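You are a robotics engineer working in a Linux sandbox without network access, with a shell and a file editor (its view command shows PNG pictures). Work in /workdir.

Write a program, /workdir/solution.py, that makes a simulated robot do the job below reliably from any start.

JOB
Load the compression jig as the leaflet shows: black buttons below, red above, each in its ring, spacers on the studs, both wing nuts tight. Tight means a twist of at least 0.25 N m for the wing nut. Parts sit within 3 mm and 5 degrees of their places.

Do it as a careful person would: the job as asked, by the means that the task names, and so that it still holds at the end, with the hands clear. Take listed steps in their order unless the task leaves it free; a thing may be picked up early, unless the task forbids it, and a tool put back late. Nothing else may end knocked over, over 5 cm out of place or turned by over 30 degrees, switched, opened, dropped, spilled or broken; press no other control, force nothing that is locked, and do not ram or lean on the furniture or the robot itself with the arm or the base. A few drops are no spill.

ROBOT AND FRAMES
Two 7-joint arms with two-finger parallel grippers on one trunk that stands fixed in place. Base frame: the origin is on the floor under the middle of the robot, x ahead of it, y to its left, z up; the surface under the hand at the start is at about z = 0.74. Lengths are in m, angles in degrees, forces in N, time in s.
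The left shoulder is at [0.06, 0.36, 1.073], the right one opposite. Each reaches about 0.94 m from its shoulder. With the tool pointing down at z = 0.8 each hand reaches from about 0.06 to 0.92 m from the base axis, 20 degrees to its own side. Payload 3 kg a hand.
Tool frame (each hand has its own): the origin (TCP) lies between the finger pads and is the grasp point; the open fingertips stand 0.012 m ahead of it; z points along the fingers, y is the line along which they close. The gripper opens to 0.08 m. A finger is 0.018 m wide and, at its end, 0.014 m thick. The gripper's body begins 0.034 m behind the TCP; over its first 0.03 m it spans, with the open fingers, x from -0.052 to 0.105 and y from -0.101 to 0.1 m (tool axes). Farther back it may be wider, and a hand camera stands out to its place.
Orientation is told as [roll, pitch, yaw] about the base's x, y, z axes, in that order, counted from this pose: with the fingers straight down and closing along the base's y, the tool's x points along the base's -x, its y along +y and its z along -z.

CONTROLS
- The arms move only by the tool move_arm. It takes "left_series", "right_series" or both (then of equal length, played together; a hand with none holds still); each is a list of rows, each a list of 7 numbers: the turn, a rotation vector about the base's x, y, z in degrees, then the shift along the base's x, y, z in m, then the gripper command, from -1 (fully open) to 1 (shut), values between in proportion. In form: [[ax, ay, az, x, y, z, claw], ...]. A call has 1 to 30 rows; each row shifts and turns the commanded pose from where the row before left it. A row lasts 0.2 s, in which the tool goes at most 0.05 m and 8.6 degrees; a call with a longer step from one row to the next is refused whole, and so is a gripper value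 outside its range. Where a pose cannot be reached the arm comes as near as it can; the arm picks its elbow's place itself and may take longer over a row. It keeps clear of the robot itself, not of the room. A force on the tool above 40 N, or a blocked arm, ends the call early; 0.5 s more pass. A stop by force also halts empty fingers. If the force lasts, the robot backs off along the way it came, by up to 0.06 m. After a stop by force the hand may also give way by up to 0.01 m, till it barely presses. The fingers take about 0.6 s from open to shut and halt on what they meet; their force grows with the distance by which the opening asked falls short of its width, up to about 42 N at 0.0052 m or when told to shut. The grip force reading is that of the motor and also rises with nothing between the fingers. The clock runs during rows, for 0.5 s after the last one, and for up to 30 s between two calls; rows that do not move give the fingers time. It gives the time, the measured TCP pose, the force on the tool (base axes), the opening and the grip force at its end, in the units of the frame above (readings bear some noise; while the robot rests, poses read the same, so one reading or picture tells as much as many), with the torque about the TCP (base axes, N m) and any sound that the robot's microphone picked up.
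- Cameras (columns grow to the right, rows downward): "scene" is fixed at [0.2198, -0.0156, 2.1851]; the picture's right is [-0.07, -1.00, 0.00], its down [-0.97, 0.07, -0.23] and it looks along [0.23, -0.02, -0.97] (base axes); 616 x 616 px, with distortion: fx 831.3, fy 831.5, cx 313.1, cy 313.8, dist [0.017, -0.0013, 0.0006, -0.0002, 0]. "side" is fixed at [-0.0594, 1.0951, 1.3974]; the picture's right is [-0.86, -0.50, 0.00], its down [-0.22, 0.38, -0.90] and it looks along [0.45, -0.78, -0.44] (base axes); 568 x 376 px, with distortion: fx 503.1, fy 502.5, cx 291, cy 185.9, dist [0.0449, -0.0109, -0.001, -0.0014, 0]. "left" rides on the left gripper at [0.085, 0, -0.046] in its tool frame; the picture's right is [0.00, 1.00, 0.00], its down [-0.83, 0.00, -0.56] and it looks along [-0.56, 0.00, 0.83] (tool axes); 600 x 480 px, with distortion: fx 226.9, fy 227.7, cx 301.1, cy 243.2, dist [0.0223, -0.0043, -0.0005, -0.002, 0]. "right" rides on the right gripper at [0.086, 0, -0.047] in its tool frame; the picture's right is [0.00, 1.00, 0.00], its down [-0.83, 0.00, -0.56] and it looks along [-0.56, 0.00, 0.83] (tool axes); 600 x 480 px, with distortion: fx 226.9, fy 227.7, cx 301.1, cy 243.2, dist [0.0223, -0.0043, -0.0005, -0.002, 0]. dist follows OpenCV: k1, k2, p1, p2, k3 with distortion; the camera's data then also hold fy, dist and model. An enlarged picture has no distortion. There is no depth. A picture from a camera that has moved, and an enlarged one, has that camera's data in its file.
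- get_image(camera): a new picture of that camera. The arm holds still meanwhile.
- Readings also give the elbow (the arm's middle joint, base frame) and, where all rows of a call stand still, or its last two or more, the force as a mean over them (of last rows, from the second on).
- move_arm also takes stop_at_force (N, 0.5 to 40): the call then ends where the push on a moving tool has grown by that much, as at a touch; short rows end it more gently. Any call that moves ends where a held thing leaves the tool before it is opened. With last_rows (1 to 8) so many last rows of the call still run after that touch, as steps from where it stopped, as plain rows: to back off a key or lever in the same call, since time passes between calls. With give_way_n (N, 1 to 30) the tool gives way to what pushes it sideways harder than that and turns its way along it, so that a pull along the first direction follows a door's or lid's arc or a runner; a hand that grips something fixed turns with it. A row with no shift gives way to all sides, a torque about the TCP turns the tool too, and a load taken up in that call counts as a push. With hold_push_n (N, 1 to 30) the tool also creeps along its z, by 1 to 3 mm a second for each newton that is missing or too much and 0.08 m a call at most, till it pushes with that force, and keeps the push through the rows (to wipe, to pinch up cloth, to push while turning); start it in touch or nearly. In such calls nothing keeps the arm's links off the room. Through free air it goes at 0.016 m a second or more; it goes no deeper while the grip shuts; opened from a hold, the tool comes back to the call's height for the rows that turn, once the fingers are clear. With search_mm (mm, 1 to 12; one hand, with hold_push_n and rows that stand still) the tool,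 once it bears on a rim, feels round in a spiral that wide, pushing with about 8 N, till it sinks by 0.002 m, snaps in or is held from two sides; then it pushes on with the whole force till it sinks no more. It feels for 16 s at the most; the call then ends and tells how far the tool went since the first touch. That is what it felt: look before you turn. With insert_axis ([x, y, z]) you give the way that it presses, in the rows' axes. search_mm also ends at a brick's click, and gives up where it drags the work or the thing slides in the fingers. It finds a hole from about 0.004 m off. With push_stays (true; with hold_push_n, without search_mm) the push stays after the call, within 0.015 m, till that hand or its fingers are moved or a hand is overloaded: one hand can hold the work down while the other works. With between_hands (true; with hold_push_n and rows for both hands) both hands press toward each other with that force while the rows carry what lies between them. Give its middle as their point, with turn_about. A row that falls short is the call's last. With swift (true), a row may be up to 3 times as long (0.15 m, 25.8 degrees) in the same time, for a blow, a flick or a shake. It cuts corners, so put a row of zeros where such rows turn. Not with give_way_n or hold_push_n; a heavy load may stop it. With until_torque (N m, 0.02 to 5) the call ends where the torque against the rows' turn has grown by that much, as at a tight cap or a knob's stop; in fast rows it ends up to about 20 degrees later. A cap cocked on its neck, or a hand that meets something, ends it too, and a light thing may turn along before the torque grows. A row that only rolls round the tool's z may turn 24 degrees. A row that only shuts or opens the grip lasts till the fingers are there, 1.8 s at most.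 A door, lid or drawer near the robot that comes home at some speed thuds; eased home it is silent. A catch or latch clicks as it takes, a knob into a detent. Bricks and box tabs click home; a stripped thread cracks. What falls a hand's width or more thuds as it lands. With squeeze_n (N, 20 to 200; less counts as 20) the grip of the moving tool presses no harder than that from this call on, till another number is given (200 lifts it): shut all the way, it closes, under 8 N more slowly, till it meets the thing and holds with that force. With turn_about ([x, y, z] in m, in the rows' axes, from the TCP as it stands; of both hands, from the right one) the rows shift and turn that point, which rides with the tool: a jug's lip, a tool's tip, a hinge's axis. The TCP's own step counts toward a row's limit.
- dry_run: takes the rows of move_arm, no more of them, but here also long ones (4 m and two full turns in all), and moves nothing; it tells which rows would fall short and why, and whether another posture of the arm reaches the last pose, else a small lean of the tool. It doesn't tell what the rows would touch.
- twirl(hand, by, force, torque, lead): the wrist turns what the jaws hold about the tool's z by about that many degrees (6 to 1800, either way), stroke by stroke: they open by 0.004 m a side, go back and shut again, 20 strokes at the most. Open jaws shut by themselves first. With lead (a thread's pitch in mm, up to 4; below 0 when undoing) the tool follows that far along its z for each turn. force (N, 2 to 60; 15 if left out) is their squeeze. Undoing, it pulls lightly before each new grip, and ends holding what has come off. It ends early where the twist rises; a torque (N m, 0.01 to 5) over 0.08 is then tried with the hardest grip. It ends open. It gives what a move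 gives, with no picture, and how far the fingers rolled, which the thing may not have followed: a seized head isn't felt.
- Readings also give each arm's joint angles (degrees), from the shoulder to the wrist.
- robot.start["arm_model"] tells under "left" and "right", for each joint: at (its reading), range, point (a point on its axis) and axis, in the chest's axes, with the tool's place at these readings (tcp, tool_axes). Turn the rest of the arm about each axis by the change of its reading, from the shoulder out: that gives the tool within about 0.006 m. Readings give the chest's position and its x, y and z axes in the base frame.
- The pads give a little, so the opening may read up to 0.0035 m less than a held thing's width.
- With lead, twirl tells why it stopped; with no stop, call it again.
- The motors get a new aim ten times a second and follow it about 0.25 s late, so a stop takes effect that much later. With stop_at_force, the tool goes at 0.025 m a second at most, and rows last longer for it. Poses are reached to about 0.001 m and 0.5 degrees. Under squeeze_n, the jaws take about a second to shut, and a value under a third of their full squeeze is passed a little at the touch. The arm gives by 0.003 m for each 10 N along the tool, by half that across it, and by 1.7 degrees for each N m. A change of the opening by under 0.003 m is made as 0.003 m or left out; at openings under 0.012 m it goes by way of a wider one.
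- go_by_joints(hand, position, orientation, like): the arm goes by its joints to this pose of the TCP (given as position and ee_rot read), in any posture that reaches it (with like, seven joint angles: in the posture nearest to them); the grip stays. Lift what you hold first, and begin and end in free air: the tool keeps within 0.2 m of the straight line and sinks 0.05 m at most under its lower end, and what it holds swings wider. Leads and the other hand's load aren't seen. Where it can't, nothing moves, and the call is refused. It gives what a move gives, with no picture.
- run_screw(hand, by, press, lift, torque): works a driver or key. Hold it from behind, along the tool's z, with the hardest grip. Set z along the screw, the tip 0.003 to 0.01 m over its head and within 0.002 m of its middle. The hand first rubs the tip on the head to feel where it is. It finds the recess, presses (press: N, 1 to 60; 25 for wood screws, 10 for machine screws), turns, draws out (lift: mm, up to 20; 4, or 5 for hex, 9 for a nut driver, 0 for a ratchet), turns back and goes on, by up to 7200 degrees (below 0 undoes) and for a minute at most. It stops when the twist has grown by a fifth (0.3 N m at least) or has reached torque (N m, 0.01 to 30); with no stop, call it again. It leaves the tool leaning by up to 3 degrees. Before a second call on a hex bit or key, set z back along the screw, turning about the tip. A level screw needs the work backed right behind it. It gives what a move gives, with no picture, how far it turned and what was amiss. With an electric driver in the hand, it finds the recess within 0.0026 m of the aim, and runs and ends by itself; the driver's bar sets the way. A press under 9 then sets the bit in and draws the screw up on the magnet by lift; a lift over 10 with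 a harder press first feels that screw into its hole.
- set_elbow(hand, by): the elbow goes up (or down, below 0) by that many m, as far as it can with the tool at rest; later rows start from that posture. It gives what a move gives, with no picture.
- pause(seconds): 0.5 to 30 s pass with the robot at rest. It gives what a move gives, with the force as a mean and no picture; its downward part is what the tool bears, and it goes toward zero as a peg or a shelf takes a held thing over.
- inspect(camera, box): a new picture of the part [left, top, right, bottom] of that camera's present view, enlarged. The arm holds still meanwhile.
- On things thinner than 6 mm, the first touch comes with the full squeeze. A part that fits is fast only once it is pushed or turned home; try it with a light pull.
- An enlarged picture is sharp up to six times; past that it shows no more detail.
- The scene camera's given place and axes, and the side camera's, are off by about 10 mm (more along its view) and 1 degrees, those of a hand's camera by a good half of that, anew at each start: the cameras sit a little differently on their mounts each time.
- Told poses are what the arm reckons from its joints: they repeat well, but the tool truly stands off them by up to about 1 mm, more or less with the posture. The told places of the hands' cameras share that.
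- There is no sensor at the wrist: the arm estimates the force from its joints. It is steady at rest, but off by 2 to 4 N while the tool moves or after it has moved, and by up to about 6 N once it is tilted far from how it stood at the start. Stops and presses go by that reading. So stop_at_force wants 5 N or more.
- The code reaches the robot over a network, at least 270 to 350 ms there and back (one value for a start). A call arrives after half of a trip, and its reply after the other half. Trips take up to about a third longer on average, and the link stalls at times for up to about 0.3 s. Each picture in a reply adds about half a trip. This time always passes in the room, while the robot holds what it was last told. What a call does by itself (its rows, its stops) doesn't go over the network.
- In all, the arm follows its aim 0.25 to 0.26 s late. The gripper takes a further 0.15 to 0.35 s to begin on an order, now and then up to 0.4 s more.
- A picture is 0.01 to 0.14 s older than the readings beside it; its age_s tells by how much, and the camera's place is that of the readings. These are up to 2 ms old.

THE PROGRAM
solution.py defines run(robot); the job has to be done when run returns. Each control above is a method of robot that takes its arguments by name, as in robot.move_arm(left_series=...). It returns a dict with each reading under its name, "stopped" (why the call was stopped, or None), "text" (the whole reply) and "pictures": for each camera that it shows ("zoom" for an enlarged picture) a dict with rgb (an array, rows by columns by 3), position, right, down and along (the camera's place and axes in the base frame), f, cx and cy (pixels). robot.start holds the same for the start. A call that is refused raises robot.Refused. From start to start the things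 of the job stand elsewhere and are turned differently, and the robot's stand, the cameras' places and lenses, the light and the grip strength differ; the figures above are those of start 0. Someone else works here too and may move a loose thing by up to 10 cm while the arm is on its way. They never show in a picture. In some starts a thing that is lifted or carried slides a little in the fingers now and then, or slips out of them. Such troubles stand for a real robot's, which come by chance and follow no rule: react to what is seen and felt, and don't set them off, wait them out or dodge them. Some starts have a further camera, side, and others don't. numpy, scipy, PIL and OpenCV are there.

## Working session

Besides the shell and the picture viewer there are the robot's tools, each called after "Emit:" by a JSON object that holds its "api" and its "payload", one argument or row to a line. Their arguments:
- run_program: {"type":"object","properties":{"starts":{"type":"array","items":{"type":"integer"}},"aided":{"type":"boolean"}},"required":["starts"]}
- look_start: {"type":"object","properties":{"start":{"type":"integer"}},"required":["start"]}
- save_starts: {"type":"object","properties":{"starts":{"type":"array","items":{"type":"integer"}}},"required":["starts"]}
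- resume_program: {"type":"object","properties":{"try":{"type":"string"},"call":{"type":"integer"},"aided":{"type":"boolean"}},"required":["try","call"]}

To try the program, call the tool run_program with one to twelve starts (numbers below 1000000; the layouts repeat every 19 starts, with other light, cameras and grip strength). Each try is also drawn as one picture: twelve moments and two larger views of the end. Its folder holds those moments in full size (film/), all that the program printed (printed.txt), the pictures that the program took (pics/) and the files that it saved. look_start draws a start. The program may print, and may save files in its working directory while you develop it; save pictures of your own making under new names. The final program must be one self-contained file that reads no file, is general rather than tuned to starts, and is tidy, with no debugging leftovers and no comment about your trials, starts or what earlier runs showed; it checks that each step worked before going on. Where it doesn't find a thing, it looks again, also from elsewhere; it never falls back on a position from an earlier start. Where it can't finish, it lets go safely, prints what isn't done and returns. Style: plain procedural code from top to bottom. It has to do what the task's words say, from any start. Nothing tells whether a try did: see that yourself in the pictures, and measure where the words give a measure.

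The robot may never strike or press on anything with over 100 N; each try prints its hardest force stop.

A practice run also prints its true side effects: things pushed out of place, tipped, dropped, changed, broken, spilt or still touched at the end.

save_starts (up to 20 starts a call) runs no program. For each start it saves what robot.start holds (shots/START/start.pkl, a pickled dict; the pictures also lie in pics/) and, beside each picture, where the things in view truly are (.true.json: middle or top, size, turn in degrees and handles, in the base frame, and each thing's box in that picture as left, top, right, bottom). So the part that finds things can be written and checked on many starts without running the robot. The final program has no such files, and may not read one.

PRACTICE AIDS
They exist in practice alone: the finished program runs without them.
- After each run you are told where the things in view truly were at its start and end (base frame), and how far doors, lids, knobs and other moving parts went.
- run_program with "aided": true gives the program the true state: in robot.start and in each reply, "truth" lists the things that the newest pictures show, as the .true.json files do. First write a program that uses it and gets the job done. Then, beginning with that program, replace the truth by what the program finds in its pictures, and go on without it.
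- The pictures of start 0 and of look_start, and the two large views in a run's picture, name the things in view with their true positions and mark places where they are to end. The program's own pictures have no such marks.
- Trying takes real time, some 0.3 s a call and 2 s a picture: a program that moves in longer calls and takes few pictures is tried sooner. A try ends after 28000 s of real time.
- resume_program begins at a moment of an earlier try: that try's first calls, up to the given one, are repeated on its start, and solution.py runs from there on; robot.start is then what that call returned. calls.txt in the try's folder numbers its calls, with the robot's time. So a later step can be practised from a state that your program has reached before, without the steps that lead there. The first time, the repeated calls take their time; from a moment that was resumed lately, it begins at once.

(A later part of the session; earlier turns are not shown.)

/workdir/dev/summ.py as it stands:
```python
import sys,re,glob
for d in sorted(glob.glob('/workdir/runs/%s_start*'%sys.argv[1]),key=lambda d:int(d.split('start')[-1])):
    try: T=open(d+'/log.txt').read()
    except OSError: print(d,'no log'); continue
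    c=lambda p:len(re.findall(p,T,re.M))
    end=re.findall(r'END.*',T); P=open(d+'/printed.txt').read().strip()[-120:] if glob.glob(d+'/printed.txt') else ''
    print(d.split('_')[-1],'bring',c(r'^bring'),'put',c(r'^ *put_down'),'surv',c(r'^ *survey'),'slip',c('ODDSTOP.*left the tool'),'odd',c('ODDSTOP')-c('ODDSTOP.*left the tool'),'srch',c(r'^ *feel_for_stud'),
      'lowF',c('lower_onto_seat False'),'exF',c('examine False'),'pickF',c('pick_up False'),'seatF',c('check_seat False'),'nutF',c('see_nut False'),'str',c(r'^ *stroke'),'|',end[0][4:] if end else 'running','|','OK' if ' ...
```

```bash
cd /workdir && ls && python3 dev/summ.py 030
```

```text
dev
pics
runs
shots
solution.py
src
src_bak_ctx5
src_bak_ctx6
start0
start1 bring 16 put 2 surv 0 slip 0 odd 0 srch 2 lowF 0 exF 0 pickF 0 seatF 3 nutF 0 str 29 | sim 1066 s, real 572 s, 517 calls | OK worst 1.6: 1.4 1.0 1.3 1.0 1.0 0.8 n-0.5 n-0.5
start6 bring 8 put 1 surv 1 slip 1 odd 0 srch 1 lowF 0 exF 0 pickF 0 seatF 0 nutF 0 str 0 | sim 320 s, real 173 s, 160 calls |  room to put a part down. Parts not in place: spacer, spacer, red, red, red, top, nut, nut. The wing nuts are not tight. worst 267.5: 1.0 1.1 1.6 1.0 1.1 1.6 n-59.5 n-59.5
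start7 bring 15 put 1 surv 0 slip 0 odd 0 srch 1 lowF 0 exF 0 pickF 0 seatF 0 nutF 0 str 27 | sim 997 s, real 514 s, 478 calls | OK worst 1.4: 0.0 0.6 1.2 1.0 0.6 1.2 n-0.5 n-0.5
start9 bring 16 put 0 surv 1 slip 0 odd 0 srch 0 lowF 0 exF 1 pickF 1 seatF 0 nutF 0 str 29 | sim 1043 s, real 547 s, 509 calls | OK worst 2.2: 1.4 1.6 1.3 1.0 1.6 2.0 n-0.5 n-0.5
start10 bring 14 put 0 surv 0 slip 0 odd 0 srch 0 lowF 0 exF 0 pickF 0 seatF 0 nutF 0 str 28 | sim 1008 s, real 524 s, 476 calls | OK worst 1.5: 1.0 0.6 0.6 1.0 0.7 0.6 n-0.5 n-0.5
start16 bring 18 put 1 surv 1 slip 0 odd 0 srch 1 lowF 0 exF 1 pickF 1 seatF 3 nutF 0 str 25 | sim 1040 s, real 557 s, 506 calls | OK worst 1.9: 1.4 0.7 0.5 1.4 1.8 1.4 n-0.5 n-0.5
start17 bring 25 put 1 surv 2 slip 1 odd 15 srch 0 lowF 1 exF 1 pickF 17 seatF 2 nutF 0 str 0 | sim 595 s, real 269 s, 260 calls |  be taken. Parts not in place: black, middle, spacer, spacer, red, red, red, top, nut, nut. The wing nuts are not tight. worst 302.6: 1.0 35.3 1.5 1.0 35.3 1.5 n-59.5 n-59.5
start18 bring 16 put 1 surv 0 slip 0 odd 0 srch 0 lowF 0 exF 0 pickF 0 seatF 1 nutF 0 str 26 | sim 989 s, real 519 s, 485 calls | OK worst 1.7: 0.0 0.9 1.7 1.0 0.6 1.5 n-0.5 n-0.5
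```

```bash
cd /workdir && wc -l src/* && cat src/a_head.py src/b_arm.py src/c_shapes.py
```

```text
   22 src/a_head.py
  145 src/b_arm.py
  142 src/c_shapes.py
  178 src/d_fit.py
  131 src/e_find.py
  288 src/f_look.py
  298 src/g_handle.py
  136 src/h_nuts.py
   71 src/i_run.py
 1411 total
"""Loads the compression jig in the leaflet's order: spacers, black buttons, middle plate,
spacers, red buttons, top plate, wing nuts.

Lengths are in m and angles in degrees. Things are found with the hand cameras: first as
blobs on a map of the bench, then exactly, by fitting their shapes' edges to close pictures.
"""
from functools import reduce
from itertools import product
from types import SimpleNamespace

import cv2
import numpy as np
from scipy.optimize import least_squares
from scipy.spatial import ConvexHull
from scipy.spatial.transform import Rotation

BENCH = 0.74
TRAVEL_Z = BENCH + 0.115
UP = np.array([0.0, 0.0, 1.0])
HANDS = ("right", "left")
SIDE = {"right": -1, "left": 1}
FINGERS_DOWN = np.diag([-1.0, 1.0, -1.0])


# ---------------------------------------------------------------- moving the arms
# A stance is the tool's x, y, z, roll, tilt and yaw. A positive tilt raises the hand's camera.

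def turn(degrees):
    return Rotation.from_rotvec(np.radians(degrees)).as_matrix()


def wrap(angle, period=360.0):
    return (angle + period / 2) % period - period / 2


def heading(vector):
    return np.degrees(np.arctan2(vector[1], vector[0]))


def towards(angle):
    return np.array([np.cos(np.radians(angle)), np.sin(np.radians(angle)), 0.0])


def apart(a, b):
    """The level distance between two places."""
    return np.hypot(a[0] - b[0], a[1] - b[1])


def order(s, name, **arguments):
    reply = getattr(s.robot, name)(**arguments)
    if "left_position" in reply:
        s.now = reply
    return reply


def reading(s, hand):
    return np.r_[s.now[hand + "_position"], s.now[hand + "_ee_rot"]]


def tool_pose(stance):
    return stance[:3], Rotation.from_euler("xyz", stance[3:], degrees=True).as_matrix() @ FINGERS_DOWN


def stance_for(pose):
    return np.r_[pose[0], Rotation.from_matrix(pose[1] @ FINGERS_DOWN).as_euler("xyz", degrees=True)]


def at_height(stance, z):
    return np.r_[stance[:2], z, stance[3:]]


def easy_yaw(s, hand, place):
    """The yaw at which the last joint stands in the middle of its range."""
    return heading(place[:3] - s.shoulder[hand]) - 45 * SIDE[hand]


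def wrist_turn(s, hand, stance):
    return wrap(stance[5] - easy_yaw(s, hand, stance))


def spare_reach(s, hand, stance):
    """How far the arm is from being fully stretched or folded; below 0 where it cannot get there."""
    finger = tool_pose(stance)[1][:, 2]
    to_wrist = stance[:3] - 0.207 * finger - s.shoulder[hand]
    along = to_wrist @ finger
    span = np.hypot(along, np.linalg.norm(to_wrist - along * finger) - 0.088)
    return min(0.714 - span, span - 0.24)


def reachable(s, hand, stance):
    return abs(wrist_turn(s, hand, stance)) <= 140 and spare_reach(s, hand, stance) >= 0


def within_reach(s, hand, stance):
    """The stance, shifted toward the middle of the arm's reach as far as it needs."""
    stance = np.array(stance, float)
    while spare_reach(s, hand, stance) < 0 and abs(apart(stance, s.shoulder[hand]) - 0.55) > 0.01:
        outward = towards(heading(stance[:3] - s.shoulder[hand]))
        stance[:3] += 0.004 * outward * np.sign(0.55 - apart(stance, s.shoulder[hand]))
    return stance


def between(s, hand, a, b, step):
    """The stances from a to b, a row apart, with the wrist turning the way its range allows."""
    change = b - a
    change[5] = wrap(easy_yaw(s, hand, b) - easy_yaw(s, hand, a)) + wrist_turn(s, hand, b) - wrist_turn(s, hand, a)
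    count = int(max(np.linalg.norm(change[:3]) / step, np.abs(change[3:]).sum() / 8)) + 1
    return [a + change * k / count for k in range(1, count + 1)]


def stepped(pose, row):
    return pose[0] + row[3:], turn(row[:3]) @ pose[1]


def play(s, hand, rows, **options):
    """Plays rows of turn and shift at the hand's present opening; tells why it stopped, if it did.
    The readings are noisier than the arm, so the stance follows the rows and only large differences count in full."""
    claw = 1 - s.opening[hand] / 0.04
    for first in range(0, len(rows), 30):
        series = rows[first:first + 30]
        reply = order(s, "move_arm", **{hand + "_series": [[*map(float, row), claw] for row in series]}, **options)
        aim = stance_for(reduce(stepped, series, tool_pose(s.stance[hand])))
        off = reading(s, hand) - aim
        off[3:] = wrap(off[3:])
        limit = np.array([0.001] * 3 + [0.7] * 3)
        s.stance[hand] = aim + off * np.where(np.abs(off) > limit, 1, 0.2)
        if reply["stopped"] or (np.abs(off) > 5 * limit).any():
            return reply["stopped"] or "the arm fell short"
    return None


def move(s, hand, stances, step=0.045, **options):
    """Goes through the stances in straight legs; tells why it stopped, if it did."""
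    last, rows = s.stance[hand], []
    pose = tool_pose(last)
    for target in stances:
        for last in between(s, hand, last, target, step):
            twist = Rotation.from_matrix(tool_pose(last)[1] @ pose[1].T).as_rotvec(degrees=True)
            rows.append(np.r_[twist.round(1), (last[:3] - pose[0]).round(4)])
            pose = stepped(pose, rows[-1])
    return play(s, hand, rows + [np.zeros(6)], **options)


def travel(s, hand, target, step=0.04):
    """Rises, crosses over everything on the bench and comes down to the target."""
    here = s.stance[hand]
    start, end = (at_height(stance, max(stance[2], TRAVEL_Z)) for stance in (here, target))
    crossing = [within_reach(s, hand, stance) for stance in between(s, hand, start, end, step)]
    return move(s, hand, [start] * int(here[2] < TRAVEL_Z - 0.002) + crossing + [target] * int(target[2] < TRAVEL_Z))


def set_jaws(s, hand, opening):
    """Opens or shuts the jaws and tells the opening that they came to."""
    s.opening[hand] = opening
    play(s, hand, [np.zeros(6)] * 2)
    return s.now[hand + "_width"]


def park(s, hand):
    place = np.array([0.45, 0.6 * SIDE[hand], 1.05])
    if np.linalg.norm(s.stance[hand][:3] - place) > 0.02:
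        travel(s, hand, np.r_[place, 0, 0, easy_yaw(s, hand, place)])


def make_way(s, hand):
    """Parks the other arm."""
    park(s, HANDS[hand == HANDS[0]])


# ---------------------------------------------------------------- shapes
# A shape has edges (rows of point, direction and a flag for painted lines), rods (upright
# cylinders, whose outline depends on the viewpoint), solids (convex sets of planes) and a skin
# of points. A pose is the middle of a thing's underside and the matrix of its axes.

def straight(a, b, spacing=0.003):
    count = int(np.linalg.norm(b - a) / spacing) + 1
    points = a + np.outer((np.arange(count) + 0.5) / count, b - a)
    return np.c_[points, np.tile((b - a) / np.linalg.norm(b - a), (count, 1)), np.zeros(count)]


def circle(x, z, radius, painted=False):
    angle = np.linspace(0, 2 * np.pi, 6 + int(radius / 0.0004), endpoint=False)
    cos, sin, one = np.cos(angle), np.sin(angle), np.ones(len(angle))
    return np.c_[x + radius * cos, radius * sin, z * one, -sin, cos, 0 * one, painted * one]


def marks(*edges):
    return SimpleNamespace(edges=list(edges), rods=[], solids=[], skin=[])


def convex(points):
    return np.unique(ConvexHull(points).equations.round(7), axis=0)


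def cylinder(x, radius, low, high, bevel=0.0002):
    rims = [circle(x, z, radius - 0.0001) for z in (low + bevel, high - bevel)]
    skin = [circle(x, z, radius)[::2] for z in np.linspace(low, high, 2 + int((high - low) / 0.008))]
    return SimpleNamespace(edges=rims, rods=[(x, radius, low + bevel, high - bevel)], solids=[convex(np.vstack([rim[::2, :3] for rim in rims]))], skin=skin)


def prism(near, far):
    near, far = np.array(near), np.array(far)
    edges = [straight(a, b) for a, b in [*zip(near, np.roll(near, 1, 0)), *zip(far, np.roll(far, 1, 0)), *zip(near, far)]]
    return SimpleNamespace(edges=edges, rods=[], solids=[convex(np.vstack([near, far]))], skin=edges)


def slab(length, width, low, high, bevel):
    corners = ((1, 1), (1, -1), (-1, -1), (-1, 1))
    block = prism([(x * length / 2, y * width / 2, low) for x, y in corners],
                  [(x * (length / 2 - bevel), y * (width / 2 - bevel), high) for x, y in corners])
    block.skin = block.skin + [straight(np.array([-length / 2, y, high]), np.array([length / 2, y, high]), 0.008)
                               for y in np.arange(0.006 - width / 2, width / 2, 0.012)]
    return block


def joined(*pieces):
    return SimpleNamespace(edges=np.vstack([e for p in pieces for e in p.edges]), rods=[r for p in pieces for r in p.rods],
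                           solids=[c for p in pieces for c in p.solids], skin=np.vstack([k for p in pieces for k in p.skin])[:, :3])


def rings(z):
    return marks(*[circle(x, z, RING_RADIUS, painted=True) for x in RINGS])


def wing(side):
    corners = ((0.008, 0.0016), (0.015, 0.0041), (0.0209, 0.014), (0.0197, 0.021), (0.0121, 0.021), (0.0074, 0.011))
    return prism(*[[(side * x, y, z) for x, z in corners] for y in (-0.0018, 0.0018)])


STUDS = (-0.0665, 0.0665)
RINGS = (0.0, -0.035, 0.035)
RING_RADIUS, BASE_TOP, STUD_TOP, REST_TOP = 0.01582, 0.018, 0.073, 0.014
HEIGHT = {"spacer": 0.0094, "black": 0.0125, "red": 0.0125, "middle": 0.008, "top": 0.008, "nut": 0.021}
WIDTH = {"spacer": 0.022, "black": 0.029, "red": 0.029, "middle": 0.048, "top": 0.048, "nut": 0.018}
PLATES, BUTTONS = ("middle", "top"), ("black", "red")
PLATE = [slab(0.166, 0.048, 0, 0.008, 0.0004), marks(*[circle(x, 0.008, 0.0048) for x in STUDS])]
SHAPES = {
    "jig": joined(slab(0.1796, 0.0696, 0.002, BASE_TOP, 0.0005), rings(BASE_TOP),
                  *[cylinder(x, 0.0039, BASE_TOP, 0.071) for x in STUDS], marks(*[circle(x, STUD_TOP, 0.003) for x in STUDS])),
    "spacer": joined(cylinder(0, 0.011, 0, 0.0094), marks(circle(0, 0.0094, 0.005), circle(0, 0, 0.005))),
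    "black": joined(cylinder(0, 0.0145, 0, 0.0125, 0.001)),
    "red": joined(cylinder(0, 0.0145, 0, 0.0125, 0.001)),
    "middle": joined(*PLATE, rings(0.008)),
    "top": joined(*PLATE),
    "nut": joined(cylinder(0, 0.009, 0, 0.011, 0.0003), wing(1), wing(-1), marks(circle(0, 0.011, 0.0042), circle(0, 0, 0.0042))),
}


def upright(x, y, z, yaw=0.0):
    return np.array([x, y, z]), turn([0, 0, yaw])


def spot(pose, local):
    return pose[0] + np.asarray(local) @ pose[1].T


def chained(outer, inner):
    return spot(outer, inner[0]), outer[1] @ inner[1]


def inverse(pose):
    return -pose[0] @ pose[1], pose[1].T


def nudged(pose, change):
    """The pose shifted and turned along its own axes."""
    return spot(pose, change[:3]), pose[1] @ turn(change[3:])


def lean(pose):
    return np.degrees(np.arccos(np.clip(pose[1][2, 2], -1, 1)))


def placed_solids(solids, pose):
    return [np.c_[c[:, :3] @ pose[1].T, c[:, 3] - c[:, :3] @ pose[1].T @ pose[0]] for c in solids]


def placed_shape(shape, pose):
    """A shape as a piece of a larger one; its rods are left out."""
    edges = np.c_[spot(pose, shape.edges[:, :3]), shape.edges[:, 3:6] @ pose[1].T, shape.edges[:, 6]]
    return SimpleNamespace(edges=[edges], rods=[], solids=placed_solids(shape.solids, pose), skin=[spot(pose, shape.skin)])


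def hand_boxes(opening):
    """The palm, camera, wrist and fingers as boxes (lowest and highest corner) in the tool's frame."""
    half = opening / 2
    boxes = [((-0.021, -0.102, -0.065), (0.021, 0.102, -0.034)), ((-0.032, -0.102, -0.105), (0.032, 0.102, -0.055)),
             ((-0.053, -0.04, -0.1), (-0.02, 0.04, -0.044)), ((0.02, -0.014, -0.1), (0.108, 0.014, -0.0485)),
             ((-0.055, -0.055, -0.25), (0.055, 0.055, -0.1))]
    for reach, thick, low, high in ((0.009, 0.014, -0.007, 0.012), (0.011, 0.027, -0.034, -0.007)):
        boxes += [((-reach, half, low), (reach, half + thick, high)), ((-reach, -half - thick, low), (reach, -half, high))]
    return np.array(boxes)


def box_solid(low, high):
    return np.c_[np.vstack([np.eye(3), -np.eye(3)]), np.r_[-high, low]]


def unhidden(points, eye, solids):
    """Which points have a free line of sight to the eye."""
    free = np.ones(len(points), bool)
    for planes in solids:
        outside = points @ planes[:, :3].T + planes[:, 3] + 0.0003
        rate = (eye - points) @ planes[:, :3].T + 1e-12
        crossing = -outside / rate
        enter = np.where(rate < 0, crossing, 0).max(1, initial=0)
        leave = np.where(rate > 0, crossing, 1).min(1, initial=1)
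        free &= enter >= leave
    return free
```

```bash
cd /workdir && cat src/d_fit.py src/e_find.py
```

```text
# ---------------------------------------------------------------- pictures and edge fitting

def told_camera(picture):
    left, _, right = np.linalg.svd(np.array([picture["right"], picture["down"], picture["along"]]).T)
    return np.array(picture["position"]), left @ right


def as_view(s, hand, picture):
    """A picture with its corrected camera, its shade of white and the hand's own parts that block it."""
    rgb, told = picture["rgb"].astype(np.float32), told_camera(picture)
    tool = chained(told, inverse(s.told_mount[hand]))
    screens = [box_solid(low - 0.001, high + 0.001) for low, high in hand_boxes(s.now[hand + "_width"])[[0, 5, 6, 7, 8]]]
    some = rgb[::4, ::4].reshape(-1, 3)
    return SimpleNamespace(
        hand=hand, rgb=rgb, told=told, camera=nudged(told, s.mount_error[hand]), screens=placed_solids(screens, tool),
        focal=np.array([picture["f"], picture.get("fy", picture["f"])]), centre=np.array([picture["cx"], picture["cy"]]),
        dist=picture.get("dist", np.zeros(5)), white=np.median(some[some.min(1) >= np.percentile(some.min(1), 65)], axis=0),
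        strength=None)


def snap(s, hand, points=None, margin=0.015, finest=0.00028):
    """A new view from a hand's camera; enlarged to the given points, if there are any, but no pixel under finest."""
    if points is None:
        return as_view(s, hand, order(s, "get_image", camera=hand)["pictures"][hand])
    camera = nudged(chained(tool_pose(s.stance[hand]), s.told_mount[hand]), s.mount_error[hand])
    lens = s.lens[hand]
    frame, pixels = np.array(lens.rgb.shape[1::-1]), project(lens, points, camera)
    size = np.linalg.norm(points.mean(0) - camera[0]) / lens.focal[0]
    low, high = np.clip(pixels.min(0) - margin / size, 0, frame), np.clip(pixels.max(0) + margin / size, 0, frame)
    extent = frame * np.clip(((high - low) / frame).max(), min(finest / size, 0.9), 1)
    corner = np.clip((low + high - extent) / 2, 0, frame - extent)
    box = [int(value) for value in np.r_[corner, corner + extent]]
    return as_view(s, hand, order(s, "inspect", camera=hand, box=box)["pictures"]["zoom"])


def project(view, points, camera=None):
    """The pixels of points; those far out of the field of view get pixels outside the picture."""
    eye, axes = camera or view.camera
    local = (points - eye) @ axes
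    depth = np.maximum(local[..., 2], 1e-4)
    x, y = np.clip(local[..., 0] / depth, -1.7, 1.7), np.clip(local[..., 1] / depth, -1.7, 1.7)
    k1, k2, p1, p2 = view.dist[:4]
    r2 = x * x + y * y
    gain = 1 + k1 * r2 + k2 * r2 * r2 + 2 * p1 * y + 2 * p2 * x
    return np.stack([x * gain + p2 * r2, y * gain + p1 * r2], -1) * view.focal + view.centre


def in_picture(view, pixels, border=4):
    return ((pixels > border) & (pixels < np.array(view.rgb.shape[1::-1]) - 1 - border)).all(-1)


def sample(image, pixels):
    pixels = pixels.astype(np.float32)
    return cv2.remap(image, pixels[..., 0], pixels[..., 1], cv2.INTER_LINEAR, borderMode=cv2.BORDER_REPLICATE)


def seen_edges(view, shape, pose, screens):
    """The edge points of a thing that show in the view: in its own frame, with their normals in the picture."""
    edges = [shape.edges]
    eye = (view.camera[0] - pose[0]) @ pose[1]
    for x, radius, low, high in shape.rods:
        away = np.hypot(eye[0] - x, eye[1])
        for side in (-1, 1) if away > radius else ():
            angle = np.arctan2(eye[1], eye[0] - x) + side * np.arccos(radius / away)
            foot = np.array([x + radius * np.cos(angle), radius * np.sin(angle), low])
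            edges.append(straight(foot, foot + UP * (high - low), 0.002))
    edges = np.vstack(edges)
    edges = edges[unhidden(edges[:, :3], eye, shape.solids)]
    points = spot(pose, edges[:, :3])
    pixels = project(view, points)
    along = project(view, spot(pose, edges[:, :3] + 1e-4 * edges[:, 3:6])) - pixels
    normals = along[:, ::-1] * [1, -1] / (np.linalg.norm(along, axis=1, keepdims=True) + 1e-12)
    keep = in_picture(view, pixels) & unhidden(points, view.camera[0], view.screens + screens)
    return edges[keep, :3], normals[keep], edges[keep, 6] > 0


def edge_strength(view):
    """Maps from 0 to 1 for eight directions of steps in colour, then for eight of dark lines."""
    if view.strength is None:
        smooth = cv2.GaussianBlur(view.rgb, (0, 0), 1.0)
        grey = smooth.mean(2)
        level = cv2.GaussianBlur(grey, (0, 0), 3) + 20
        gx, gy = (cv2.Sobel(smooth, cv2.CV_32F, *d, scale=1 / 8) for d in ((1, 0), (0, 1)))
        xx, xy, yy = (gx * gx).mean(2), (gx * gy).mean(2), (gy * gy).mean(2)
        hxx, hxy, hyy = (cv2.Sobel(grey, cv2.CV_32F, *d, scale=1 / 4) for d in ((2, 0), (1, 1), (0, 2)))
        steps, lines = [], []
        for angle in np.arange(8) * np.pi / 8:
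            cc, cs, ss = (np.float32(v) for v in (np.cos(angle) ** 2, np.sin(2 * angle), np.sin(angle) ** 2))
            across = np.maximum(cc * xx + cs * xy + ss * yy, 0)
            steps.append(np.sqrt(across) - np.sqrt(np.maximum(xx + yy - across, 0)))
            across = cc * hxx + cs * hxy + ss * hyy
            lines.append(2 * (across - np.abs(hxx + hyy - across)))
        contrast = np.maximum(np.array(steps + lines), 0) / level
        view.strength = contrast ** 2 / (contrast ** 2 + 0.02 ** 2)
    return view.strength


def pixel_size(view, point):
    return max((point - view.camera[0]) @ view.camera[1][:, 2], 0.03) / view.focal[0]


def rough_fits(views, shape, poses, screens, span, step):
    """Tries each pose at level shifts of up to span; gives the shifted poses, best first."""
    ticks = np.arange(-round(span / step), round(span / step) + 1) * step
    shifts = np.array(list(product(ticks, ticks, [0.0])))
    scores = np.zeros((len(poses), len(shifts)))
    for view in views:
        size = 2 * int(0.4 * step / pixel_size(view, poses[0][0]) + 0.5) + 1
        maps = np.array([cv2.blur(cv2.dilate(m, np.ones((size, size))), (3, 3)) for m in edge_strength(view)])
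        for score, pose in zip(scores, poses):
            points, normals, painted = seen_edges(view, shape, pose, screens)
            layer = np.round(np.arctan2(normals[:, 1], normals[:, 0]) * 8 / np.pi).astype(int) % 8 + 8 * painted
            pixels = project(view, spot(pose, points) + shifts[:, None])
            u, v = np.clip(np.round(pixels).astype(int), 0, np.array(maps.shape[:0:-1]) - 1).transpose(2, 0, 1)
            score += (maps[layer, v, u] * in_picture(view, pixels)).sum(1) / (len(points) + 10)
    return [(poses[k][0] + shifts[scores[k].argmax()], poses[k][1]) for k in np.argsort(-scores.max(1))]


def nearest_edges(view, pixels, normals, painted, reach, line_width):
    """For each pixel the offset along its normal to the best edge within reach, and that edge's contrast."""
    gap = int(np.clip(round(2 * line_width), 3, 10))
    ticks = np.arange(-2 * reach - gap, 2 * reach + gap + 1) / 2
    middle = pixels[:, None] + ticks[None, :, None] * normals[:, None]
    along = normals[:, None, ::-1] * [1, -1]
    profile = sum(sample(view.rgb, middle + k * along) for k in (-1.5, 0, 1.5)) / 3
    profile = np.stack([cv2.GaussianBlur(np.ascontiguousarray(profile[..., c]), (7, 1), 1.3) for c in range(3)], -1)
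    grey = profile.mean(2)
    step = np.sqrt(((np.roll(profile, -1, 1) - np.roll(profile, 1, 1)) ** 2).mean(2))
    line = (np.roll(grey, gap, 1) + np.roll(grey, -gap, 1)) / 2 - grey
    contrast = np.where(painted[:, None], line / 2, step)[:, gap:-gap] / (grey.mean(1, keepdims=True) + 20)
    ticks = ticks[gap:-gap]
    peaks = (contrast[:, 1:-1] >= contrast[:, :-2]) & (contrast[:, 1:-1] > contrast[:, 2:])
    merit = peaks * np.minimum(contrast[:, 1:-1], 0.04 + contrast[:, 1:-1] / 4) * np.exp(-(ticks[1:-1] / reach) ** 2)
    best, rows = merit.argmax(1) + 1, np.arange(len(pixels))
    before, top, after = (contrast[rows, best + k] for k in (-1, 0, 1))
    offset = ticks[best] + np.clip(0.25 * (before - after) / np.minimum(before - 2 * top + after, -1e-9), -0.25, 0.25)
    return offset, top * (merit.max(1) > 0)


def edge_misses(view, shape, pose, screens, reach):
    """For a thing's seen edge points: their place, normal, pixel, offset to the picture's edge and trust in it."""
    points, normals, painted = seen_edges(view, shape, pose, screens)
    pixels = project(view, spot(pose, points))
    if not len(points):
        return points, normals, painted, pixels, np.zeros(0), np.zeros(0)
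    offset, contrast = nearest_edges(view, pixels, normals, painted, reach, 0.0012 / pixel_size(view, pose[0]))
    return points, normals, painted, pixels, offset, np.clip(contrast / 0.012 - 0.5, 0, 1)


def fine_fit(views, shape, start, screens, slack):
    """Moves a pose onto the pictures' edges; slack is how far it may be off along and about its own axes.
    Gives the pose and the share of the shape's edges that the pictures confirm."""
    change, slack = np.zeros(6), np.asarray(slack)
    for reach in (6, 4, 3, 2, 2):
        pose, columns = nudged(start, change), []
        for view in views:
            points, normals, painted, pixels, offset, trust = edge_misses(view, shape, pose, screens, reach)
            slopes = [((project(view, spot(nudged(start, change + d), points)) - pixels) * normals).sum(1) * 1e3
                      for d in np.diag(slack * 1e-3)]
            scale = np.full(len(points), max(0.6, 0.00025 / pixel_size(view, pose[0])))
            columns.append(np.array([painted, offset, trust, scale, *slopes]))
        painted, offset, trust, scale, *slopes = np.hstack(columns)
        slopes, move_by = np.array(slopes).T, np.zeros(6)
        for spread in (reach / 2, reach / 3, 0, 0):
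            weight = trust * (1 + 2 * painted) / (1 + ((offset - slopes @ move_by) / np.maximum(spread, scale)) ** 2)
            weighted = slopes.T * weight / (4 * scale) ** 2
            move_by = np.linalg.solve(weighted @ slopes + np.eye(6), weighted @ offset - change / slack)
        change += move_by * slack
    agreed = trust * (np.abs(offset - slopes @ move_by) < 1.7 * scale)
    return nudged(start, change), agreed.sum() / (len(agreed) + 5)


def fit(views, shape, poses, screens, slack, span=0.006, step=0.0015):
    """The best fit near any of the poses, and how well it is confirmed."""
    starts = rough_fits(views, shape, poses, screens, span, step)[:3]
    return max((fine_fit(views, shape, start, screens, slack) for start in starts), key=lambda found: found[1])


# ---------------------------------------------------------------- colours and maps of the bench

CELL = 0.002
GRID = np.dstack(np.meshgrid(np.arange(0.14, 1.16, CELL), np.arange(-0.72, 0.72, CELL), indexing="ij"))


def ramp(value, zero, one):
    return np.clip((value - zero) / (one - zero), 0, 1)


def tints(colours):
    """How much colours, given as shares of white, look like a red button, the top plate, a spacer or none of them."""
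    red, green, blue = np.moveaxis(np.log(colours + 0.04), -1, 0)
    shares = {"red": ramp(red - green, 0.4, 0.7), "top": ramp(blue - red, 0.35, 0.6)}
    shares["spacer"] = ramp(green - blue, 0.2, 0.5) * (1 - shares["red"])
    return shares, 1 - np.max(list(shares.values()), axis=0)


def colour_agrees(view, kind, pose, screens):
    skin = SHAPES[kind].skin
    points = spot(pose, skin.mean(0) + 0.75 * (skin - skin.mean(0)))
    pixels = project(view, points)
    pixels = pixels[in_picture(view, pixels) & unhidden(points, view.camera[0], view.screens + screens)]
    if len(pixels) < 5:
        return False
    colour = np.median(sample(view.rgb, pixels[None])[0], axis=0) / view.white
    shares, plain = tints(colour)
    return shares.get(kind, plain) > 0.4 and (kind != "black" or colour.mean() < 0.55)


def disc(radius):
    count = round(radius / CELL)
    return (np.hypot(*np.mgrid[-count:count + 1, -count:count + 1]) <= count + 0.3).astype(np.uint8)


def averaged(image, kernel):
    return cv2.filter2D(image.astype(np.float32), -1, kernel / kernel.sum())


def cell(place):
    return tuple(np.clip(np.round((place[:2] - GRID[0, 0]) / CELL).astype(int), 0, np.array(GRID.shape[:2]) - 1))


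def flattened(view, z):
    """The view as a map of the level z: its colours as shares of white, and which cells it shows."""
    points = np.dstack([GRID, np.full(GRID.shape[:2], z)])
    pixels, coarse = project(view, points), points[::3, ::3]
    free = unhidden(coarse.reshape(-1, 3), view.camera[0], view.screens).reshape(coarse.shape[:2])
    free = cv2.resize(cv2.erode(free.astype(np.uint8), np.ones((7, 7))), GRID.shape[1::-1])
    blur = 0.3 * CELL * view.focal[0] / (view.camera[0][2] - z)
    return sample(cv2.GaussianBlur(view.rgb, (0, 0), blur), pixels) / view.white, in_picture(view, pixels) & (free > 0)


def likeness(view, z):
    """Maps of how much each cell looks like each sort of thing, and the weight of the view at each cell."""
    colours, shown = flattened(view, z)
    grey = colours.mean(2)
    around = cv2.morphologyEx(cv2.blur(np.where(shown, grey, 0), (3, 3)), cv2.MORPH_CLOSE, np.ones((31, 31)))
    maps, plain = tints(colours)
    maps["black"] = plain * ramp(grey / np.clip(around, 0.7, 1.3), 0.5, 0.35)
    maps["nut"] = (plain - maps["black"]) * ramp(grey / np.maximum(around, 0.6), 0.92, 0.75)
    maps["bench"] = plain - maps["black"] - maps["nut"]
    eye = view.camera[0]
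    slant = np.linalg.norm(GRID - eye[:2], axis=2) / (eye[2] - z)
    return maps, shown / (1 + slant ** 2) ** 3


def merged_maps(views, z):
    """The views' likeness maps as a weighted mean, and which cells any of them shows."""
    each = [likeness(view, z) for view in views]
    total = sum(weight for _, weight in each)
    return {key: sum(maps[key] * weight for maps, weight in each) / (total + 1e-9) for key in each[0][0]}, total > 0


def bench_top(maps):
    """The largest stretch of bare bench, with the things on it."""
    bare = cv2.morphologyEx((maps["bench"] > 0.6).astype(np.uint8), cv2.MORPH_OPEN, disc(0.01))
    outlines, _ = cv2.findContours(bare, cv2.RETR_EXTERNAL, cv2.CHAIN_APPROX_SIMPLE)
    return cv2.drawContours(np.zeros_like(bare), [max(outlines, key=cv2.contourArea)], 0, 1, -1) > 0


def clutter_points(maps, shown, top):
    """Points on the plates' rest and on what stands at the back, where the leaflet leans away from the robot."""
    border = (np.cumsum(top, axis=0) > 20) & ~top & shown & (cv2.dilate(top.astype(np.uint8), disc(0.012)) > 0)
    feet, blue = GRID[::4, ::4][border[::4, ::4]], GRID[::3, ::3][(top & (maps["top"] > 0.6))[::3, ::3]]
    layers = [(feet + [0.6 * z, 0], z) for z in np.arange(0.005, 0.2, 0.015)] + [(blue, 0.005)]
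    return np.vstack([np.c_[places, np.full(len(places), BENCH + z)] for places, z in layers])


def peaks(score, least, spacing):
    """The places and scores of a map's peaks, highest first."""
    score, found = score.astype(np.float32), []
    while score.max() > least:
        row, column = np.unravel_index(score.argmax(), score.shape)
        found.append((GRID[row, column], float(score[row, column])))
        cv2.circle(score, (int(column), int(row)), round(spacing / CELL), 0, -1)
    return found


def blob_scores(maps, kind):
    """How much each cell looks like the middle of a small part."""
    radius = 0.012 if kind == "nut" else WIDTH[kind] / 2 - 0.002
    surround = disc(0.032) - np.pad(disc(0.022), 5)
    return averaged(maps[kind], disc(radius)) - averaged(maps[kind], surround) - 0.4 * averaged(1 - maps["bench"], surround)


def ring_rows(view):
    """Where a view shows three rings in a row: place, yaw and score, best first."""
    colours, shown = flattened(view, BENCH + 0.02)
    grey = colours.mean(2)
    lines = ramp(cv2.morphologyEx(grey, cv2.MORPH_BLACKHAT, np.ones((5, 5))) / (grey + 0.1), 0, 0.12) * shown
    radius = np.hypot(*np.mgrid[-10:11, -10:11]) * CELL
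    ring = averaged(lines, np.exp(-((radius - RING_RADIUS) / 0.0015) ** 2)) - averaged(lines, disc(0.011))
    yaws = np.arange(0, 180, 3)
    rows = np.array([np.min([np.roll(ring, np.round(towards(yaw)[:2] * x / CELL).astype(int), (0, 1)) for x in RINGS], axis=0)
                     for yaw in yaws])
    return [(place, yaws[rows[(slice(None), *cell(place))].argmax()], score) for place, score in peaks(rows.max(0), 0.3, 0.06)]


def blue_bars(maps):
    """Where the maps show something blue of about a plate's size: place and yaw."""
    blue = cv2.morphologyEx((maps["top"] > 0.5).astype(np.uint8), cv2.MORPH_CLOSE, disc(0.006))
    outlines, _ = cv2.findContours(cv2.morphologyEx(blue, cv2.MORPH_OPEN, disc(0.018)), cv2.RETR_EXTERNAL, cv2.CHAIN_APPROX_NONE)
    found = []
    for outline in outlines:
        (x, y), sides, angle = cv2.minAreaRect(GRID[outline[:, 0, 1], outline[:, 0, 0]].astype(np.float32))
        if 0.12 < max(sides) < 0.21 and min(sides) < 0.085:
            found.append((np.array([x, y]), angle + 90 * (sides[1] > sides[0])))
    return found
```

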